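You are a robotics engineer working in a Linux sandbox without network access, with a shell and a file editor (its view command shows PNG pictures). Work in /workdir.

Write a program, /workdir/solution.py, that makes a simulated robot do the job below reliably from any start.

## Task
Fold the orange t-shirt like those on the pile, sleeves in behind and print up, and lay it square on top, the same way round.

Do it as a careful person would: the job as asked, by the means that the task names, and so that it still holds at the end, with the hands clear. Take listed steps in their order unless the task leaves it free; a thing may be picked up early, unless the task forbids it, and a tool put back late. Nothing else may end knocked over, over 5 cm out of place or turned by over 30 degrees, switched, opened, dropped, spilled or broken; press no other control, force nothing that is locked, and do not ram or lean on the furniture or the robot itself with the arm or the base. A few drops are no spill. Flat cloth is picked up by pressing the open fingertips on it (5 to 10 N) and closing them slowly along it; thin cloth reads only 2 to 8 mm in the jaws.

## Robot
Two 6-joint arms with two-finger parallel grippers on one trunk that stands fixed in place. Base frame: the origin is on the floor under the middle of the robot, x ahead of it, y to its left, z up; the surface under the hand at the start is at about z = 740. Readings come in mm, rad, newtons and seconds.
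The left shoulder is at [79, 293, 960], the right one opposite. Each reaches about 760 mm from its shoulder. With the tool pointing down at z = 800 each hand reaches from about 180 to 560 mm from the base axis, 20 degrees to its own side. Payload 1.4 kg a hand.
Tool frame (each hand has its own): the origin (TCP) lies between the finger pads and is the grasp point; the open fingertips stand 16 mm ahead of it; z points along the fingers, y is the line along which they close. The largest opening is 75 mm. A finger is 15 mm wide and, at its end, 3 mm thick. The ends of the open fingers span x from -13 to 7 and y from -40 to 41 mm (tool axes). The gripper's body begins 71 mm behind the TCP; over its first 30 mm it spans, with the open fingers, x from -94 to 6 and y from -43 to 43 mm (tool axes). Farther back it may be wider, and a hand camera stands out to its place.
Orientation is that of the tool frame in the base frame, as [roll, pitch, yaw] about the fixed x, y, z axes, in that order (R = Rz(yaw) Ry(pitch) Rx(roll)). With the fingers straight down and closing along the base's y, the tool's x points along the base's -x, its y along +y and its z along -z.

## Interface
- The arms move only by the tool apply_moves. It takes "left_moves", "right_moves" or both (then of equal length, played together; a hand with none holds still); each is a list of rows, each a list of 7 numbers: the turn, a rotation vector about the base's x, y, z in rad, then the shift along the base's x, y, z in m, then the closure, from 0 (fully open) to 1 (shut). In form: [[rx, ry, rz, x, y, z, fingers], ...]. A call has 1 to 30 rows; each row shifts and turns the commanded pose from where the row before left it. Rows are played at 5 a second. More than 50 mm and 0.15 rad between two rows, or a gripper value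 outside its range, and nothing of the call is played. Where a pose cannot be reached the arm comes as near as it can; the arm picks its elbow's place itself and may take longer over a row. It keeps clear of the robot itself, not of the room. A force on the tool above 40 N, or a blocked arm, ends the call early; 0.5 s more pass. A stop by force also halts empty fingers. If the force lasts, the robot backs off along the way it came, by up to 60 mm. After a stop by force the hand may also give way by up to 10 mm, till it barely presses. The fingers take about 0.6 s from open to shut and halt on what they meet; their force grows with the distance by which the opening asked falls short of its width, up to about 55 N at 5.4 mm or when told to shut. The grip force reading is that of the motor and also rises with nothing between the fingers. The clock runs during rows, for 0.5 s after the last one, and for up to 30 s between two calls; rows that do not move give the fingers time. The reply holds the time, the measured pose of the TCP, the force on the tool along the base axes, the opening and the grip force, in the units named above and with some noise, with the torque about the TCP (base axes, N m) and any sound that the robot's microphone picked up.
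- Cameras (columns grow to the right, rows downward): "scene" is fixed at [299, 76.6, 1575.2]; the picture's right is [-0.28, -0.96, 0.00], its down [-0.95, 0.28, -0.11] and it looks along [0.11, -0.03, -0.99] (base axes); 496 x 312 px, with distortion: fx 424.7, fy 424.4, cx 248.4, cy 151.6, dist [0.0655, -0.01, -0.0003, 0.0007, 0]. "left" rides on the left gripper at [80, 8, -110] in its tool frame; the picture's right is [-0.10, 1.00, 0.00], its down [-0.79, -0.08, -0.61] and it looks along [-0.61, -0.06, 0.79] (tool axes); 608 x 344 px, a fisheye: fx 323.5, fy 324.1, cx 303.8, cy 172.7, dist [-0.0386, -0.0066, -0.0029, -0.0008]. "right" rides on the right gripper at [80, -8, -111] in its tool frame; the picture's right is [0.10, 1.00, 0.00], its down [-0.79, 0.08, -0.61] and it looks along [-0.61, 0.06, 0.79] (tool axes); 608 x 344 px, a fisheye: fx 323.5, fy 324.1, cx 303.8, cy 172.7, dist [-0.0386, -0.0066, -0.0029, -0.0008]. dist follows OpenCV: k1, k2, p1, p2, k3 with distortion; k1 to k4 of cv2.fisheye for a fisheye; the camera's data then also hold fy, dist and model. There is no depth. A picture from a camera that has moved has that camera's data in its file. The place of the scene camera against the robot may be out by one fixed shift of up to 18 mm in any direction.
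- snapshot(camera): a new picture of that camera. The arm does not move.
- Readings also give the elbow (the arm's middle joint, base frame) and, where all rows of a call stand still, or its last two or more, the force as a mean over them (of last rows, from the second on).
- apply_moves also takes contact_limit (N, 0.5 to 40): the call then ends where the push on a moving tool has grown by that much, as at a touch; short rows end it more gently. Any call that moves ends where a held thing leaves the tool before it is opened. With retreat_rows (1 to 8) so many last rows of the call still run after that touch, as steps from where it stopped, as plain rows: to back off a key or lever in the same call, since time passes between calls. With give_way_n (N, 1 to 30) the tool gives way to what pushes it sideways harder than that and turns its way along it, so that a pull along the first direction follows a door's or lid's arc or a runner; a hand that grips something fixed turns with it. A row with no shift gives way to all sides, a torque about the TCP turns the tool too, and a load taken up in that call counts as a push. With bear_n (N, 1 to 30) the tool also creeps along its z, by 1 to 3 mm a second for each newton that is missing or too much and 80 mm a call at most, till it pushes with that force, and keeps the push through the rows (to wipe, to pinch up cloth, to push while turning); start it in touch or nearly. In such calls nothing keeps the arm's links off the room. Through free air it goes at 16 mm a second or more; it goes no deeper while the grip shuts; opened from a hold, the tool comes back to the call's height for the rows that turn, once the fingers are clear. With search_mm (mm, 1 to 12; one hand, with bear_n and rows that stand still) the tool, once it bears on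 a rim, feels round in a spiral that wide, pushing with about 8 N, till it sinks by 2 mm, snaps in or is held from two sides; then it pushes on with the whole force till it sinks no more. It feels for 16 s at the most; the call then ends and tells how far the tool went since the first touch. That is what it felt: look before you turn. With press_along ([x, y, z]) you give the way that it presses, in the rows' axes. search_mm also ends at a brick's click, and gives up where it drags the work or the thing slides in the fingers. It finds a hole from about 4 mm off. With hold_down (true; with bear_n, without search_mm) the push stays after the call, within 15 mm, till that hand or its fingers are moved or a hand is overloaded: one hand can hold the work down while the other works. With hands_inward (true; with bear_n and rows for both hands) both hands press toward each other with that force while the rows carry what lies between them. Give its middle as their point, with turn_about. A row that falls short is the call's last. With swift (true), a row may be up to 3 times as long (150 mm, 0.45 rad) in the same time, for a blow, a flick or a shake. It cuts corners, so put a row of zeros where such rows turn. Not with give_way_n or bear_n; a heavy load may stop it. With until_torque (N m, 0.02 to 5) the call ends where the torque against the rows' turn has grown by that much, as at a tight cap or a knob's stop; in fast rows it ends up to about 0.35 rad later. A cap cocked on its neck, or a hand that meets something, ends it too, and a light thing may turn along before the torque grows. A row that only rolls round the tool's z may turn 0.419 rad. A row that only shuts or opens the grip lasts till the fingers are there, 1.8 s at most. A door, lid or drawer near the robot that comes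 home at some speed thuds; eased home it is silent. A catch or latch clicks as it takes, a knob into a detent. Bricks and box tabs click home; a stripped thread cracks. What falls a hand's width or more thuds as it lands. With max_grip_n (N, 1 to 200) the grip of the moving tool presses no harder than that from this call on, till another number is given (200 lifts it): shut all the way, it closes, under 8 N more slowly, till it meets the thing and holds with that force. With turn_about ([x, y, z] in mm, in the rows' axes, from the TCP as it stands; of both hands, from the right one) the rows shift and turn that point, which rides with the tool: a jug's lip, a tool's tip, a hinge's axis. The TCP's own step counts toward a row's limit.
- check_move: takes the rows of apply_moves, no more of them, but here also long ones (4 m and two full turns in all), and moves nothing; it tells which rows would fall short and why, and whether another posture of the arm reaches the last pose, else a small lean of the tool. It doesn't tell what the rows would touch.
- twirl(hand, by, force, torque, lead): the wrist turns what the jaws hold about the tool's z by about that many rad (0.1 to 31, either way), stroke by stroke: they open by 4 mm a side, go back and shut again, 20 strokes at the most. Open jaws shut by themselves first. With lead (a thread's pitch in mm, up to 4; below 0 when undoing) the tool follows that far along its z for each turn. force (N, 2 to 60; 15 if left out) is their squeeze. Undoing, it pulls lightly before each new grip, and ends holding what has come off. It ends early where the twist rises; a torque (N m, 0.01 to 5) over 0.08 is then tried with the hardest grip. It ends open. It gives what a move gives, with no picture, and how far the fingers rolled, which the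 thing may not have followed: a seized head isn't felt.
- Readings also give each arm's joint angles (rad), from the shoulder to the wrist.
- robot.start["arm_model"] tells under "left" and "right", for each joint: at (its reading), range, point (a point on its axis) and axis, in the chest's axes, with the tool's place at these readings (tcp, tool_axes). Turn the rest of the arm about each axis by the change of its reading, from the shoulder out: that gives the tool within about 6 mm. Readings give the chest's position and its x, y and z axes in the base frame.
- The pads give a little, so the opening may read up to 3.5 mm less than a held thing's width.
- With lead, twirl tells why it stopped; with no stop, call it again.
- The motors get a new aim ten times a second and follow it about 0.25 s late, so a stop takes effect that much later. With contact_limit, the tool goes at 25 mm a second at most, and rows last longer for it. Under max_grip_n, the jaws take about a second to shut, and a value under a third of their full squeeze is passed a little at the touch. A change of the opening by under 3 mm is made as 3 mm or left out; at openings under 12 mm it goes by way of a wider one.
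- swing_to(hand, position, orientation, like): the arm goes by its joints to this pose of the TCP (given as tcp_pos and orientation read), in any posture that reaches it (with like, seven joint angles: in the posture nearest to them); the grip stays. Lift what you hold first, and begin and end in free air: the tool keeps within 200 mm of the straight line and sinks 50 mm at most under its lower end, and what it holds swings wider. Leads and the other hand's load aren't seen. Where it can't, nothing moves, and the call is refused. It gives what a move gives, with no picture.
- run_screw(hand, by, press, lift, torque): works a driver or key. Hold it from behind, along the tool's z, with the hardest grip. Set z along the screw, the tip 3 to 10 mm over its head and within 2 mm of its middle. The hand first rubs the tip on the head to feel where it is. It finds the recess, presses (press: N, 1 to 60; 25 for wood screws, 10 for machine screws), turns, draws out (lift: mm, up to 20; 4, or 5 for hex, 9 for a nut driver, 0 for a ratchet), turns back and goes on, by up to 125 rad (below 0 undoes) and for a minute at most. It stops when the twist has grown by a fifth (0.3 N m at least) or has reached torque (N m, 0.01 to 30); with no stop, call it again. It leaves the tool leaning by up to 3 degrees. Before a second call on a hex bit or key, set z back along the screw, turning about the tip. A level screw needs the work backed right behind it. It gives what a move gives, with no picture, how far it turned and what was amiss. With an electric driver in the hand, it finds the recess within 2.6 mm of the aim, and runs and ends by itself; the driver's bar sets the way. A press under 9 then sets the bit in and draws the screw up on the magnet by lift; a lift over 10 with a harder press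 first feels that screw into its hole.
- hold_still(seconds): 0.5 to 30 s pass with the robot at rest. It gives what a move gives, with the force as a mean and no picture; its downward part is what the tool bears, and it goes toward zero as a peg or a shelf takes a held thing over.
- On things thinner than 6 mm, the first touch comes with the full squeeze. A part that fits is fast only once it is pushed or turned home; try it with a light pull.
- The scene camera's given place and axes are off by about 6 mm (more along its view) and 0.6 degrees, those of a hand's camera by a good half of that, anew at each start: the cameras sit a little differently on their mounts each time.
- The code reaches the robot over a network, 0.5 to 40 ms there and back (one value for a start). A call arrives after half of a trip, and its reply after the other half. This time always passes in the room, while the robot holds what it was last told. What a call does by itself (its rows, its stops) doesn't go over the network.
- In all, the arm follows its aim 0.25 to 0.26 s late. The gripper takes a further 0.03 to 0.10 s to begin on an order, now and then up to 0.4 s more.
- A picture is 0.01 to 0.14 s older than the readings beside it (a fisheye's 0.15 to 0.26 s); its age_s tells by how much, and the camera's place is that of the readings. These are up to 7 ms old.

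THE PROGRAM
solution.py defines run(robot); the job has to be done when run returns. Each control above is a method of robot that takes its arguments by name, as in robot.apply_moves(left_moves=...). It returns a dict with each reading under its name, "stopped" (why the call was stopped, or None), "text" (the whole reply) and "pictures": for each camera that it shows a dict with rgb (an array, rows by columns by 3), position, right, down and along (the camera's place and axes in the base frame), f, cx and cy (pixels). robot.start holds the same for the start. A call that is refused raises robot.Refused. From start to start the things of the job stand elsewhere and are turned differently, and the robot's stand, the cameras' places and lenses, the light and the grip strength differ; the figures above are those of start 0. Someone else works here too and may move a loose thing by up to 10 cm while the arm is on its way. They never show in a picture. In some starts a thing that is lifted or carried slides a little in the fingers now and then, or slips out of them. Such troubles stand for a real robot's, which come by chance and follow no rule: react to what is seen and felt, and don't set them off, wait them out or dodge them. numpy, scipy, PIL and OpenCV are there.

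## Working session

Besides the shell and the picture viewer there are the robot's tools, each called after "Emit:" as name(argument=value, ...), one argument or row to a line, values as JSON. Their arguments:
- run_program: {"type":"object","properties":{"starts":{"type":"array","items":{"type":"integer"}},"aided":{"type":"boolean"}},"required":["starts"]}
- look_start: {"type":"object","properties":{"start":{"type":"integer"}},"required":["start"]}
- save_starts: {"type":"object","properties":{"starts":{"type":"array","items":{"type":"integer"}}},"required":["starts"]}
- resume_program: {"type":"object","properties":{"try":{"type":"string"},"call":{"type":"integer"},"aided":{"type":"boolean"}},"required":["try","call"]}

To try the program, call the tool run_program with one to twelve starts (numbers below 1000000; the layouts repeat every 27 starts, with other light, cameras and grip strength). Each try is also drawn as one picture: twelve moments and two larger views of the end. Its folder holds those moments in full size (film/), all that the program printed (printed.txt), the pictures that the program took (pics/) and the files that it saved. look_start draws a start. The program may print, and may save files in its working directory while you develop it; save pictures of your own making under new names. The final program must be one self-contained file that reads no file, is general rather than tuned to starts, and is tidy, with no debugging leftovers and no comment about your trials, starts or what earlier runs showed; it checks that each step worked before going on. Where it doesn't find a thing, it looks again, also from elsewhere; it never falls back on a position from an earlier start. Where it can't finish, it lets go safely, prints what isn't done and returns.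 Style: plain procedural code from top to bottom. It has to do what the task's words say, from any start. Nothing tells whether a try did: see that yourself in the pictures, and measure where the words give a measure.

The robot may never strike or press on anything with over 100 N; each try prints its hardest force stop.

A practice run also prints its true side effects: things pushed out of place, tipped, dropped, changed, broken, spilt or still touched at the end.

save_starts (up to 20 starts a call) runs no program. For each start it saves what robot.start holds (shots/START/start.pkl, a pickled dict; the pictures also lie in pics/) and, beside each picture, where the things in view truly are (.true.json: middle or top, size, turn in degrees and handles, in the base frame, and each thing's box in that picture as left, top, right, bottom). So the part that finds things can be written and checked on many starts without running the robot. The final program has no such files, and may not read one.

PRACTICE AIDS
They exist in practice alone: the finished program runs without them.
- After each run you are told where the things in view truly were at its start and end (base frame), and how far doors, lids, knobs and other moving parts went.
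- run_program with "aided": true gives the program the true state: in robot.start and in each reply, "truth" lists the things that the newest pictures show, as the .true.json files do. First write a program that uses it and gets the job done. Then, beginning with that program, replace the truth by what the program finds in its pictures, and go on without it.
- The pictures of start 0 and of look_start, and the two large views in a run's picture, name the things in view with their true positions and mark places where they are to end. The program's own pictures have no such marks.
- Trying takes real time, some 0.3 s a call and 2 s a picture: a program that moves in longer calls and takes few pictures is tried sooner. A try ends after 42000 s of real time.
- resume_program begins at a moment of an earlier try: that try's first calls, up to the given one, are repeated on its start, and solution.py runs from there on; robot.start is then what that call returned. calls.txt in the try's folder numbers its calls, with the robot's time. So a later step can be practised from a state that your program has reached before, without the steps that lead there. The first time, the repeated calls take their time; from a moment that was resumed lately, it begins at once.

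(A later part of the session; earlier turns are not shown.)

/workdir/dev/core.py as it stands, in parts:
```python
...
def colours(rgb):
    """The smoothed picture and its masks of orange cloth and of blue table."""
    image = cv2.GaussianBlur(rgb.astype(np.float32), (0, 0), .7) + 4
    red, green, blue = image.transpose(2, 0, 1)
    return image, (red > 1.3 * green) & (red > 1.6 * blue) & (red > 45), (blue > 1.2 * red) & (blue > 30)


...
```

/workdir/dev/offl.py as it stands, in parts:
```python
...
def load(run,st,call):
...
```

```bash
cd /workdir/dev; for f in fake.py dry9.py sheet.py zoom.py offl.py t_len.py t_fl.py; do echo "#### $f"; cat $f; done
```

```text
#### fake.py
# dry run with a kinematic stand-in robot: catches code errors, prints poses
import sys,pickle,importlib.util,os,numpy as np
os.makedirs('/workdir/tmp/dry',exist_ok=True); os.chdir('/workdir/tmp/dry')
sp=importlib.util.spec_from_file_location('S','/workdir/solution.py'); S=importlib.util.module_from_spec(sp); sp.loader.exec_module(S)
from scipy.spatial.transform import Rotation as Rot
class Fake:
    def __init__(s,st):
        s.start=pickle.load(open(f'/workdir/shots/{st}/start.pkl','rb')); s.r={k:v for k,v in s.start.items() if k!='pictures'}; s.r['text']=''; s.r['stopped']=None; s.rows=0
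    def apply_moves(s,**kw):
        for h in ('left','right'):
            for row in kw.get(h+'_moves',[]):
                assert np.linalg.norm(row[:3])<=.15 and np.linalg.norm(row[3:6])<=.05,row
                s.r[h+'_tcp_pos']=np.array(s.r[h+'_tcp_pos'])+1000*np.array(row[3:6])
                s.r[h+'_orientation']=(Rot.from_rotvec(row[:3])*Rot.from_euler('xyz',s.r[h+'_orientation'])).as_euler('xyz')
                s.r[h+'_opening']=max(3,round(75*(1-row[6])))
                tip,ax=S.read_pose(h) if S.state['reading'] is s.r else (None,None)
                if tip is not None:
                    P,A=S.joints(h,tip,ax); q6=np.degrees(np.arccos(-ax[:,0]@A[4])); span=np.linalg.norm(P[3]-P[1])
                    if q6>116 or span>503 or tip[0]<200: S.log('   ?? limit',h,tip.round(),'q6',round(q6),'span',round(span))
            if 'bear_n' in kw and h+'_moves' in kw: s.r[h+'_tcp_pos'][2]+=745-S.read_pose(h)[0][2]
        s.r['clock']+=.2*max(len(v) for k,v in kw.items() if k.endswith('moves'))+.5
        return s.r
    def hold_still(s,**kw): return s.r
    def snapshot(s,camera):
        p=dict(s.start['pictures'][camera]); p['rgb']=np.zeros_like(p['rgb']); return {'pictures':{camera:p}}
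#### dry9.py
from fake import *
for st in map(int,sys.argv[1:]):
    R=Fake(st); S.begin(R); d=pickle.load(open(f'/workdir/runs/009_start{st}/survey.pkl','rb')); frame,pile=d['frame'],d['pile']; S.log('=====',st)
    pile=pickle.load(open(f'/workdir/runs/010_start{st}/half.pkl','rb'))['pile']
    S.park(); S.fold_sleeve(frame,-1); S.fold_sleeve(frame,1,sweep=0); views=S.both_views(frame,220)
    o=S.side_at; S.side_at=lambda v,f,u,s:s*92.
    S.log('FOLD half'); f=S.fold_half(frame,views); S.side_at=o
    f,l,w=S.packet_views(f,'p')
    try: S.find_pile()
    except S.Trouble: pass
    S.park(); S.log('FOLD round'); S.roll_round(f,l,w,pile); S.final(pile)
#### sheet.py
import sys,glob,os
from PIL import Image, ImageDraw
# sheet.py run height 'name[:x0,y0,x1,y1];...' starts...
run=sys.argv[1]; H=int(sys.argv[2]); specs=sys.argv[3].split(';'); tiles=[]
for st in sys.argv[4:]:
    D=glob.glob(f'/workdir/runs/{run}_start{st}')+glob.glob(f'/workdir/runs/{run}_start{st}_*'); row=[]
    for sp in specs:
        nm,*b=sp.split(':'); f=f'{D[0]}/{nm}.png'
        if not os.path.exists(f): continue
        i=Image.open(f).convert('RGB')
        if b: i=i.crop([int(x) for x in b[0].split(',')])
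        i=i.resize((int(i.width*H/i.height),H),Image.LANCZOS); ImageDraw.Draw(i).text((3,3),f'{st} {nm}',fill=(255,255,0)); row.append(i)
    if row: tiles.append(row)
w=max(sum(i.width for i in r) for r in tiles); per=min(len(tiles),max(1,1800//w)); W=Image.new('RGB',(w*per,H*((len(tiles)+per-1)//per)))
for k,r in enumerate(tiles):
    x=w*(k%per)
    for i in r: W.paste(i,(x,H*(k//per))); x+=i.width
W.save('/workdir/tmp/m.png')
#### zoom.py
import sys,glob
from PIL import Image, ImageDraw
# zoom.py cols scale run:start:call[@x0,y0,x1,y1][r] ...
cols=int(sys.argv[1]); sc=float(sys.argv[2]); ims=[]
for a in sys.argv[3:]:
    run,st,ns=a.split(':'); rot=ns.endswith('r'); ns=ns.rstrip('r'); ns,*b=ns.split('@')
    D=(glob.glob(f'/workdir/runs/{run}_start{st}')+glob.glob(f'/workdir/runs/{run}_start{st}_*'))[0]
    calls=[int(l.split()[0]) for l in open(D+'/calls.txt') if 'snapshot' in l]; pics=[p for p in sorted(glob.glob(D+'/pics/*.png')) if '/000_' not in p]
    calls=calls[len(calls)-len(pics):]
    for n in ns.split(','):
        if int(n) not in calls: print('missing',a,n); continue
        i=Image.open(pics[calls.index(int(n))]).convert('RGB')
        if b: i=i.crop([int(x) for x in b[0].split(',')])
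        if rot: i=i.rotate(180)
        ims.append((f'{st}:c{n}',i.resize((int(i.width*sc),int(i.height*sc)),Image.LANCZOS)))
w=max(i.width for _,i in ims); h=max(i.height for _,i in ims); W=Image.new('RGB',(w*cols,h*((len(ims)+cols-1)//cols))); d=ImageDraw.Draw(W)
for k,(n,i) in enumerate(ims): W.paste(i,(w*(k%cols),h*(k//cols))); d.text((w*(k%cols)+3,h*(k//cols)+3),n,fill=(255,255,0))
W.save('/workdir/tmp/m.png')
#### offl.py
import glob,json,numpy as np,cv2,sys,pickle
for f in ('devhead.py','core.py','grasp.py'): exec(open('/workdir/dev/'+f).read())
def log(*a): print(*a)
def load(run,st,call):
    D=(glob.glob(f'/workdir/runs/{run}_start{st}')+glob.glob(f'/workdir/runs/{run}_start{st}_*'))[0]
    calls=[int(l.split()[0]) for l in open(D+'/calls.txt') if 'snapshot' in l]; pics=[p for p in sorted(glob.glob(D+'/pics/*.png')) if '/000_' not in p]
    calls=calls[len(calls)-len(pics):]; f=pics[calls.index(call) if call>0 else call]
    v=json.load(open(f[:-4]+'.json')); v['rgb']=cv2.imread(f)[...,::-1].copy(); v['camera']=cam=f[:-4].split('_')[-1]; v['axes']=np.array([v['right'],v['down'],v['along']]).T; v['position']=np.array(v['position'])
    px,o=cloth_edges(v['rgb']); v['edge'],v['next']=rays(v,px),rays(v,px+o[:,::-1]*[-1,1])
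    if cam in SIDE:
        s=SIDE[cam]; M=np.array([[-.1*s,1,0],[-.79,-.08*s,-.61],[-.61,-.06*s,.79]]).T; U,_,V=np.linalg.svd(v['axes']@M.T); R=U@V
        v['posture']=joints(cam,v['position']-R@[80,8*s,-110]+R@TIP,R)
    return v
def kept(run,st,name='half'):
    D=(glob.glob(f'/workdir/runs/{run}_start{st}')+glob.glob(f'/workdir/runs/{run}_start{st}_*'))[0]
    d=pickle.load(open(f'{D}/{name}.pkl','rb')); state['error']=d['error']; return d
#### t_len.py
exec(open('offl.py').read()); import ast,re
run=sys.argv[1]
for st in sys.argv[2:]:
    f=kept(run,st,'sides')['frame']; L=open(f'/workdir/runs/{run}_start{st}/log.txt').read().split('\n')
    T=[ast.literal_eval(l) for l in L if l.startswith("{'name")]; pull=float([l for l in L if l.startswith('hem')][0].split()[-1])
    w=lambda t,k,p=0:(within(f,np.array(t[k]))+[p,0]).round().astype(int)
    print(st,'strip neck',w(T[1],'neck'),'corners',sorted(w(T[1],'corners')[:,0].tolist()),'pull',round(pull),'| packet neck',w(T[2],'neck',pull),'corners',sorted(w(T[2],'corners',pull)[:,0].tolist()),'hem',w(T[2],'own_corners',pull)[:2].tolist(),'top',T[1]['top_z'],T[2]['top_z'])
#### t_fl.py
exec(open('offl.py').read()); import ast
def yellow(v,z):
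    im,c,t=colours(v['rgb']); r,g,b=im.transpose(2,0,1); m=(g>1.45*b)&(g>.72*r)&(g>70)
    white=ndimage.binary_dilation(~c&~t&~m&(g>90),iterations=3); lab,n=ndimage.label(m); out=[]
    for k in range(1,n+1):
        q=lab==k; rim=ndimage.binary_dilation(q,iterations=2)&~q
        if q.sum()>40 and white[rim].mean()>.8: out.append(np.argwhere(q).mean(0)[::-1])
    return rays(v,np.array(out))
def tri(a,b,ra,rb):
    (p,A),(q,B)=camera_pose(a),camera_pose(b); d,e=A@ra,B@rb; s=np.linalg.lstsq(np.c_[d,-e],q-p,rcond=None)[0]; return (p+s[0]*d+q+s[1]*e)/2
ims=[]
for st in (0,1,3,4,6,7,8,9,10,11,12,13):
    d=kept('011',st); p=d['pile']; a,b,c=load('011',st,-6),load('011',st,-2),load('011',st,-1)
    def best(v,z):
        r=yellow(v,z); P=within(p,on_level(camera_pose(v),r,z)); k=np.argmin(np.linalg.norm(P-[100,-5],axis=1)); return r[k],P[k]
    try:
        F=tri(b,c,best(b,810)[0],best(c,810)[0]); L=open(f'/workdir/runs/011_start{st}/log.txt').read().split('\n'); T=[ast.literal_eval(l) for l in L if l.startswith("{'name")][-1]
        print(st,'held view',best(a,810)[1].round(),'final flower',within(p,F).round(),round(F[2]),'neck',within(p,np.array(T['neck'])).round(),'mid',within(p,np.array(T['corners'])).mean(0).round())
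    except Exception as e: print(st,e)
    m=place(p,115,0)[:2]; t=top_view(a,m-200,(400,400),1,805); t=cv2.warpAffine(t,cv2.getRotationMatrix2D((200,200),-p[2],1),(400,400)); cv2.rectangle(t,(105,85),(294,314),(0,255,0),1); ims.append(t[40:360,50:350][::-1,::-1])
cv2.imwrite('/workdir/tmp/m.png',np.vstack([np.hstack(ims[:6]),np.hstack(ims[6:])])[...,::-1])
```

```bash
cd /workdir/runs; ls | tail -15; cut -c1-230 011_start0/log.txt | grep -v '^   !!' | head -130
```

```text
010_start7
010_start8
010_start9
011_start0
011_start1
011_start10
011_start11
011_start12
011_start13
011_start3
011_start4
011_start6
011_start7
011_start8
011_start9
 c3 park t=2/5 |l [276 437 931] e=[-4 -3  1] re=0 tilt=0 op=75.0 |r [ 277 -437  930] e=[-3  3  0] re=0 tilt=0 op=75.0
coarse [304.4 -27.8   4.4] 0.846692
 c5 survey t=4/9 |l [349 191 899] e=[ 1  5 -1] re=0 tilt=0 op=75.0 |r [ 380 -237  903] e=[ 0 -4  3] re=1 tilt=0 op=75.0
 c9 survey t=9/16 |l [526 169 894] e=[6 0 4] re=1 tilt=7 op=75.0 |r [ 552 -193  890] e=[ 4 -3  0] re=1 tilt=9 op=75.0
 c13 survey t=13/23 |l [580 270 818] e=[-2 -4  3] re=2 tilt=15 op=75.0 |r [ 625 -277  821] e=[0 7 6] re=2 tilt=25 op=75.0
 c17 survey t=17/31 |l [340 171 806] e=[ 0  6 -9] re=1 tilt=1 op=75.0 |r [ 369 -218  804] e=[  0  -5 -11] re=1 tilt=1 op=75.0
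survey [300.3 -21.4   4.5] 0.9924528301886792 {'scene': array([ -3.2,   2.8, -14.2,  -0.1,   0. ,  -0.1]), 'left': array([ 0.1, -2.1, -3.4,  0.4,  0.2,  0.1, -1.1, -0.1,  0. ,  0.5,  1.8, -0.3,  5. ,  4.7,  6.6]), 'right': array([
 c21 park t=24/46 |l [280 434 931] e=[ 0 -6  1] re=1 tilt=0 op=75.0 |r [ 277 -438  928] e=[-3  2 -2] re=1 tilt=1 op=75.0
FOLD right {'inset': 16, 'H': 65, 'top': 22, 'sweep': 35}
 c22 scoop t=26/51 |r [ 645 -252  834] e=[ 2 -2  9] re=1 tilt=30 op=44.5
 c23 scoop t=27/52 |r [ 645 -249  790] e=[2 0 0] re=0 tilt=27 op=44.5
 c24 scoop t=28/53 |r [ 647 -248  783] e=[4 1 9] re=1 tilt=27 op=44.5
   offset right 2.641764532567443
 c26 scoop t=29/60 |r [ 641 -250  746] e=[-2  2 -6] re=1 tilt=26 op=44.5
 c27 scoop t=30/87 |r [ 641 -251  740] e=[-1 -1 -5] re=0 tilt=26 op=44.5
 c29 scoop t=32/126 |r [ 650 -233  741] e=[12 -4  1] re=3 tilt=28 op=1.8
   held right 11 1.8
 c31 fold_sleeve t=33/152 |r [ 645 -233  742] e=[ -5   0 -25] re=1 tilt=27 op=1.5
 c32 fold_sleeve t=35/210 |r [623  32 802] e=[-7  4  9] re=2 tilt=45 op=1.5
 c33 fold_sleeve t=36/226 |r [624  53 760] e=[-4 -3 -3] re=1 tilt=47 op=1.5
before sweep (array([305.2, -29.7,   4.8]), np.float64(0.9918032786885246))
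 c36 fold_sleeve t=38/254 |r [630  93 769] e=[5 3 6] re=1 tilt=55 op=28.0
 c38 fold_sleeve t=39/256 |r [622  90 813] e=[ -3  -1 -20] re=1 tilt=54 op=28.0
 c39 park t=43/262 |r [ 281 -436  940] e=[ 1  4 10] re=2 tilt=1 op=74.5
{'name': 'orange t-shirt', 'centre': [530.0, 22.0, 745.0], 'corners': [[289.0, 137.0, 742.0], [314.0, -126.0, 753.0], [732.0, -80.0, 748.0], [622.0, 252.0, 742.0]], 'top_z': 768.0, 'own_corners': [[308.0, -93.0, 747.0], [289.0, 13
refit [300.3 -21.4   4.5] [305.3 -29.8   4.8] 0.9918032786885246
FOLD left
 c41 scoop t=46/268 |l [608 257 832] e=[1 6 7] re=1 tilt=20 op=45.0
 c42 scoop t=46/269 |l [604 250 789] e=[-3  0 -1] re=1 tilt=17 op=45.0
 c43 scoop t=47/270 |l [607 250 774] e=[0 0 0] re=0 tilt=17 op=45.0
   offset left 2.7894813529925298
 c45 scoop t=48/277 |l [612 251 756] e=[ 5 -3  4] re=1 tilt=18 op=45.0
 c46 scoop t=50/303 |l [611 251 752] e=[-1  1 -4] re=0 tilt=18 op=45.0
 c48 scoop t=51/345 |l [620 236 752] e=[7 6 0] re=2 tilt=20 op=2.0
   held left 12 2.0
 c50 fold_sleeve t=52/371 |l [611 234 756] e=[ -8  -2 -23] re=2 tilt=18 op=2.0
 c51 fold_sleeve t=54/425 |l [639 -24 810] e=[-2  0  4] re=1 tilt=47 op=2.0
 c52 fold_sleeve t=55/449 |l [646 -51 778] e=[ 2  1 -1] re=0 tilt=52 op=2.0
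before sweep (array([308.8, -42.7,   4.1]), np.float64(0.7))
 c55 fold_sleeve t=57/480 |l [649 -92 788] e=[ 3 -5  8] re=1 tilt=59 op=27.5
 c57 fold_sleeve t=58/496 |l [640 -83 819] e=[ -6   4 -31] re=2 tilt=57 op=27.5
 c58 park t=62/502 |l [281 435 946] e=[ 1 -5 16] re=2 tilt=2 op=74.5
{'name': 'orange t-shirt', 'centre': [534.0, -8.0, 748.0], 'corners': [[299.0, 56.0, 746.0], [315.0, -124.0, 753.0], [733.0, -74.0, 748.0], [716.0, 103.0, 750.0]], 'top_z': 768.0, 'own_corners': [[310.0, -91.0, 747.0], [309.0, 31.
 c60 look_at t=66/509 |l [489 131 949] e=[2 4 6] re=1 tilt=10 op=74.5
 c63 park t=70/518 |l [282 440 927] e=[ 2  0 -3] re=2 tilt=0 op=74.5
KEEP sides call 64
FOLD half
profile [87.7 86.9 86.1 86.6 89.5 91.9] [-95.6 -94.  -92.9 -92.9 -90.5 -95.8] width [183.2 180.9 178.9 179.4 180.  187.8]
 c65 scoop t=73/524 |l [300  55 829] e=[-5  1  1] re=1 tilt=24 op=45.2 |r [ 314 -127  828] e=[-4 -7  0] re=1 tilt=25 op=44.5
 c66 scoop t=74/525 |l [305  52 793] e=[ 0 -2  0] re=1 tilt=25 op=45.2 |r [ 324 -120  795] e=[5 1 2] re=1 tilt=24 op=44.5
 c67 scoop t=75/527 |l [312  50 780] e=[ 6 -4  3] re=1 tilt=25 op=45.2 |r [ 318 -119  776] e=[ 0  1 -1] re=0 tilt=25 op=44.5
   offset left -1.1379014132661538
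   offset left -2.750581371727308
   offset right 4.663660419463961
   offset right 2.0547515171649526
 c70 scoop t=76/543 |l [307  51 752] e=[ 0 -1  0] re=1 tilt=25 op=45.2 |r [ 314 -121  753] e=[0 2 1] re=0 tilt=25 op=44.5
 c71 scoop t=78/580 |l [306  50 751] e=[-1 -1 -1] re=1 tilt=26 op=45.2 |r [ 314 -121  741] e=[  0   0 -13] re=0 tilt=25 op=44.8
 c74 scoop t=79/626 |l [319  35 752] e=[-4 -1  1] re=2 tilt=28 op=3.2 |r [ 322 -105  741] e=[-5  0  0] re=2 tilt=27 op=3.0
   held left 25 3.2
   held right 25 3.0
 c77 fold_half t=80/654 |l [317  42 758] e=[ -2   6 -20] re=2 tilt=26 op=3.2 |r [ 320 -105  752] e=[ -2   0 -15] re=1 tilt=27 op=3.0
hem 0.6012547607146936 {'left': array([19.5, 68. ]), 'right': array([ 10., -72.])} depth 14.152309520983442 pull 84.21084212126166
 c78 fold_half t=85/774 |l [572  56 851] e=[ 1 -4  6] re=2 tilt=24 op=3.0 |r [587 -79 844] e=[ 4  0 10] re=2 tilt=28 op=2.8
 c79 fold_half t=86/806 |l [599  61 797] e=[ 4 -2  9] re=1 tilt=27 op=3.0 |r [606 -77 773] e=[-2 -1 -4] re=1 tilt=30 op=2.8
 c82 fold_half t=88/842 |l [633  69 785] e=[ 0  2 -3] re=1 tilt=33 op=27.8 |r [649 -72 782] e=[3 1 5] re=1 tilt=39 op=27.8
 c84 fold_half t=88/861 |l [627  68 844] e=[ -1   3 -14] re=1 tilt=34 op=27.8 |r [638 -74 832] e=[ -3  -1 -15] re=1 tilt=38 op=27.8
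 c85 park t=92/866 |l [286 440 935] e=[6 0 5] re=1 tilt=1 op=74.8 |r [ 286 -441  936] e=[ 6 -1  6] re=1 tilt=1 op=74.5
 c86 look_at t=96/873 |l [498 135 942] e=[-5  3  4] re=1 tilt=13 op=74.8
 c89 park t=100/883 |l [283 438 925] e=[ 3 -2 -5] re=1 tilt=0 op=74.8
{'name': 'orange t-shirt', 'centre': [539.0, -11.0, 753.0], 'corners': [[431.0, 66.0, 752.0], [455.0, -110.0, 758.0], [659.0, -77.0, 759.0], [634.0, 88.0, 750.0]], 'top_z': 779.0, 'own_corners': [[653.0, -39.0, 751.0], [625.0, 56.
MEASURE [545.2 -22.9   6. ] 207 200 0.82
 c91 look_at t=102/887 |r [ 245 -426  994] e=[-3  0  0] re=0 tilt=3 op=74.5
 c94 look_at t=104/892 |r [ 305 -442  996] e=[-3  0  2] re=0 tilt=3 op=74.5
pile [ 336.5 -443.     2.4] [ 335.7 -440.2   -0.5] 0.9923076923076923
PILE true in seen frame [2. 2.] 0.5
KEEP half call 96
FOLD round {'inset': 20, 'H': 80, 'zr': 26}
 c97 scoop t=108/900 |r [445 -32 836] e=[3 1 2] re=1 tilt=11 op=39.5
 c98 scoop t=109/902 |r [444 -31 802] e=[2 3 3] re=1 tilt=11 op=39.5
 c99 scoop t=110/903 |r [442 -34 783] e=[0 0 0] re=0 tilt=11 op=39.5
   offset right 7.418828888255615
 c101 scoop t=111/912 |r [435 -36 752] e=[ 1 -2  0] re=0 tilt=11 op=39.5
 c102 scoop t=112/947 |r [436 -35 739] e=[  1   1 -13] re=0 tilt=11 op=39.8
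 c104 scoop t=114/994 |r [452 -32 738] e=[-4  1 -1] re=1 tilt=12 op=3.2
   held right 17 3.2
 c106 roll_round t=115/1021 |r [448 -37 741] e=[ -4  -5 -23] re=1 tilt=11 op=3.2
 c107 roll_round t=118/1115 |r [259 136 762] e=[ 4 -2 12] re=1 tilt=4 op=3.0
 c110 roll_round t=121/1204 |r [411  30 807] e=[-4  2 -9] re=1 tilt=5 op=3.0
 c112 roll_round t=124/1280 |r [568 -77 780] e=[-4  1  5] re=1 tilt=19 op=3.0
 c115 watch t=127/1377 |l [415 332 933] e=[-5  2  3] re=1 tilt=33 op=74.8
round -34.25289453496609 margin 140 swing 54 left 0.5871230327577825 [[233, 364], [254, 335], [271, 310], [288, 285], [304, 260], [321, 230], [334, 205], [348, 175], [359, 145], [366, 115], [371, 84], [372, 50], [368, 22], [361, -
 c116 roll_round t=131/1515 |r [ 684 -477  782] e=[  4   3 -16] re=1 tilt=40 op=3.0
 c119 roll_round t=134/1608 |r [ 538 -479  823] e=[ 4 -3 13] re=1 tilt=7 op=3.0
 c122 roll_round t=136/1671 |r [ 384 -446  809] e=[ 2 -3  1] re=0 tilt=0 op=3.0
 c125 roll_round t=137/1720 |r [ 351 -439  808] e=[0 1 0] re=1 tilt=0 op=3.0
 c128 roll_round t=139/1754 |r [ 313 -439  808] e=[-4  1  0] re=1 tilt=1 op=28.0
 c130 roll_round t=140/1757 |r [ 323 -442  884] e=[-4 -1 -4] re=0 tilt=1 op=28.0
 c132 look_at t=143/1763 |r [ 301 -434 1005] e=[ 2 -2  0] re=1 tilt=5 op=74.8
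{'name': 'orange t-shirt', 'centre': [436.0, -458.0, 796.0], 'corners': [[335.0, -527.0, 812.0], [534.0, -553.0, 802.0], [543.0, -379.0, 785.0], [353.0, -363.0, 795.0]], 'top_z': 818.0, 'own_corners': [[544.0, -448.0, 795.0], [517
PILE now in seen frame [-4.  6.] -0.5 771.0
RESULT corners [[5, -93], [205, -115], [210, 59], [20, 71]] own [[213, -10], [187, -94], [141, 32], [122, -57]] neck [213. -28.] top 818.0
 c135 look_at t=147/1770 |r [ 421 -351  965] e=[-2  0  7] re=1 tilt=1 op=74.8
```

```bash
cd /workdir/dev; python3 sheet.py 011 280 'packet;final' 0 1 3 4 6 7 8 9 10 11 12 13; grep -h RESULT ../runs/011_start*/log.txt | cut -c1-100
```

```text
RESULT corners [[5, -93], [205, -115], [210, 59], [20, 71]] own [[213, -10], [187, -94], [141, 32], 
RESULT corners [[72, 44], [45, -113], [246, -126], [258, 47]] own [[248, 26], [224, -89], [191, 21],
RESULT corners [[29, 63], [51, -109], [247, -85], [225, 89]] own [[217, 53], [238, -62], [149, 42], 
RESULT corners [[40, -97], [249, -56], [207, 85], [31, 54]] own [[239, 52], [249, -29], [119, 44], [
RESULT corners [[42, 47], [57, -109], [248, -101], [242, 61]] own [[224, 27], [227, -63], [152, 22],
RESULT corners [[26, 77], [-4, -76], [215, -120], [243, 59]] own [[245, 16], [214, -98], [120, 52], 
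RESULT corners [[5, -73], [184, -106], [214, 78], [36, 67]] own [[206, 21], [186, -45], [137, 37], [
RESULT corners [[24, -92], [219, -57], [165, 127], [-10, 78]] own [[158, 103], [208, -23], [95, 80],
RESULT corners [[103, 26], [114, -139], [305, -118], [286, 53]] own [[294, -5], [302, -76], [214, 12
RESULT corners [[33, -94], [208, -101], [206, 83], [14, 72]] own [[198, 6], [214, -61], [112, 27], [
RESULT corners [[10, 87], [6, -78], [191, -90], [208, 57]] own [[199, 36], [188, -58], [96, 35], [11
RESULT corners [[12, 68], [4, -98], [211, -106], [200, 85]] own [[207, 56], [198, -85], [133, 36], [
```

View /workdir/tmp/m.png

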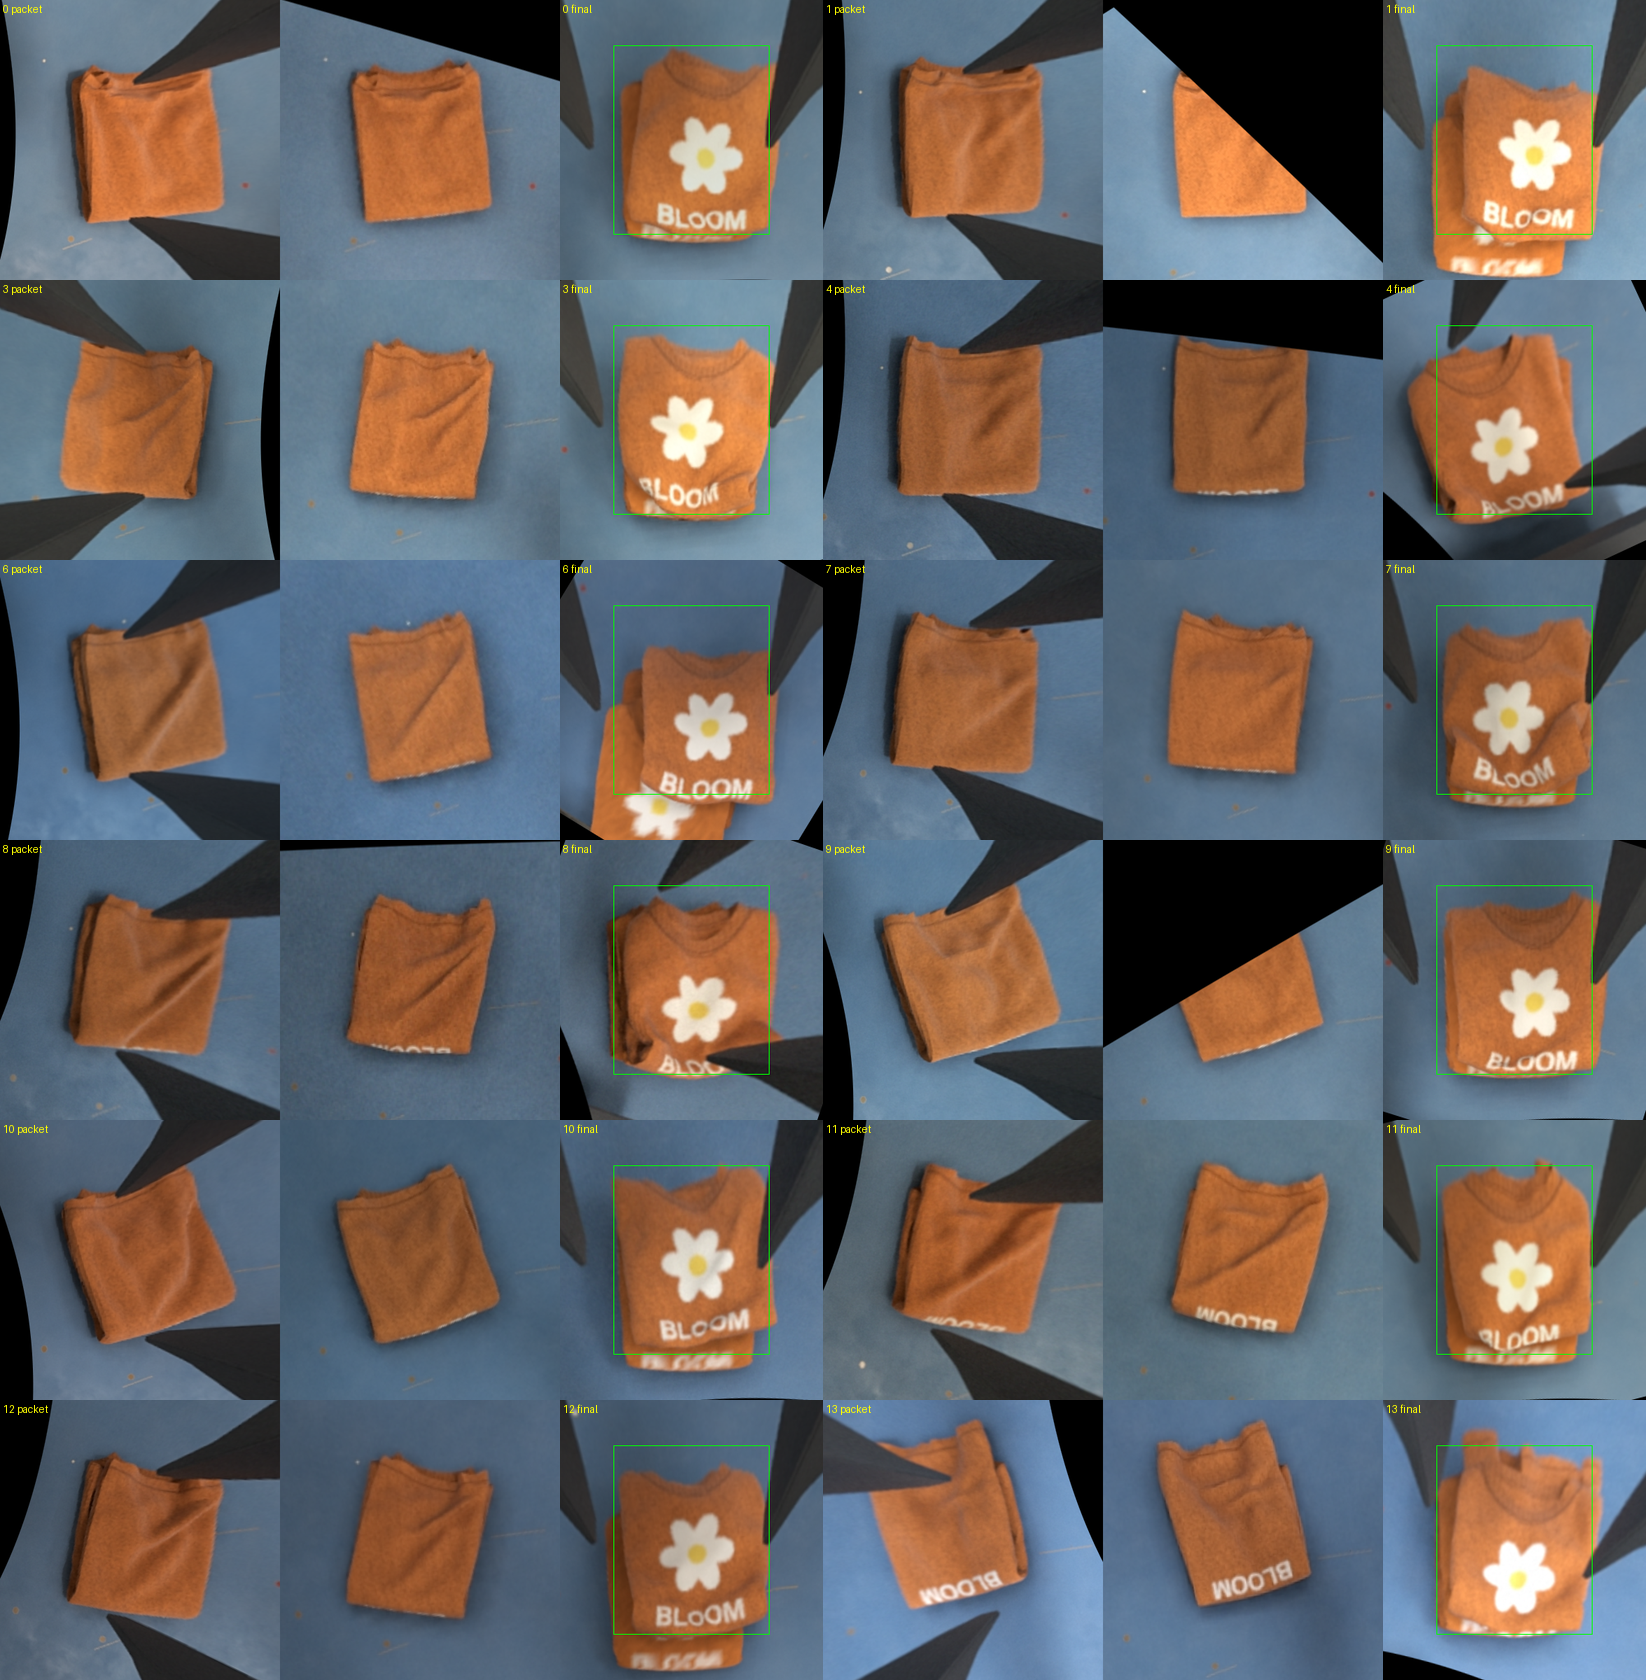

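```bash
cd /workdir/dev; grep -h '!!' ../runs/011_start*/log.txt | sed 's/[0-9.-]\+/N/g' | cut -c1-140 | sort | uniq -c | sort -rn | head -8; grep -h '^round' ../runs/011_start*/log.txt | cut -c1-75
mkdir -p old11; cp core.py grasp.py pile.py e9.py offl.py devhead.py old11/
cat > /tmp/t_mv.py <<'E'
exec(open('/workdir/dev/offl.py').read())
for st in (0,1,3,4,6,7,8,9,10,11,12,13):
    a,b=load('011',st,4),None
    D=f'/workdir/runs/011_start{st}'; sc=[int(l.split()[0]) for l in open(D+'/calls.txt') if 'snapshot' in l and 'scene' in l]
    _,c0,t0=colours(a['rgb']); out=[]
    b=load('011',st,sc[1]); _,c1,t1=colours(b['rgb'])
    p=load('011',st,sc[2]); _,c2,t2=colours(p['rgb'])
    # arm over the table (b) against the same cloth with the arm parked (p)
    print(st,ndimage.binary_erosion(t2&c1).sum(),ndimage.binary_erosion(c2&t1).sum(),end=' | ')
E
python3 /tmp/t_mv.py
```

```text
round -34.25289453496609 margin 140 swing 54 left 0.5871230327577825 [[233,
round -34.17696578923312 margin 140 swing 54 left 0.677334628311276 [[270, 
round -29.684926763384738 margin 140 swing 54 left 0.6591037484016349 [[191
round -18.756629895274415 margin 140 swing 54 left 0.602733477089826 [[155,
round -34.02885382647898 margin 100 swing 57 left 4.25052014740591 [[130, 3
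round -31.778668399924527 margin 140 swing 48 left 0.7907452232481624 [[401
round -34.822174547918706 margin 140 swing 54 left 0.8767935389602162 [[149
round -32.5761861861902 margin 140 swing 54 left 0.7058725357574644 [[204, 
round -31.63315013039258 margin 140 swing 42 left 0.7937511080549235 [[515,
round -33.39454103972534 margin 140 swing 54 left 0.8093244947594709 [[173,
round -35.1096633872547 margin 140 swing 45 left 0.7821784265791649 [[453, 
round -30.094787035936264 margin 140 swing 48 left 0.8040343839696398 [[378Traceback (most recent call last):
  File "/tmp/t_mv.py", line 6, in <module>
    b=load('011',st,sc[1]); _,c1,t1=colours(b['rgb'])
                    ~~^^^
IndexError: list index out of range
```

```bash
cd /workdir/dev; head -5 ../runs/011_start0/calls.txt | cut -c1-150; cat > /tmp/t_mv.py <<'E'
exec(open('/workdir/dev/offl.py').read())
for st in (0,1,3,4,6,7,8,9,10,11,12,13):
    sc=[p for p in sorted(glob.glob(f'/workdir/runs/011_start{st}/pics/*scene.png')) if '/000_' not in p]
    (_,c1,t1),(_,c2,t2)=[colours(cv2.imread(sc[k])[...,::-1]) for k in (1,2)]
    print(st,ndimage.binary_erosion(t2&c1).sum(),ndimage.binary_erosion(c2&t1).sum(),end=' | ')
E
python3 /tmp/t_mv.py; python3 - <<'E'
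import glob
from PIL import Image
W=Image.new('RGB',(496*3,312*2))
for k,st in enumerate((0,1,4,8,9,13)):
    sc=[p for p in sorted(glob.glob(f'/workdir/runs/011_start{st}/pics/*scene.png')) if '/000_' not in p]
    W.paste(Image.open(sc[-2]),(496*(k%3),312*(k//3)))
W.save('/workdir/tmp/m.png')
E
```

```text
1 0.0 s snapshot
2 0.1 s snapshot
3 2.4 s apply_moves
4 2.5 s snapshot
5 4.5 s apply_moves
0 0 0 | 1 0 0 | 3 17 0 | 4 0 0 | 6 31 0 | 7 52 0 | 8 0 0 | 9 0 0 | 10 0 0 | 11 0 0 | 12 4 0 | 13 9 0 | 
```

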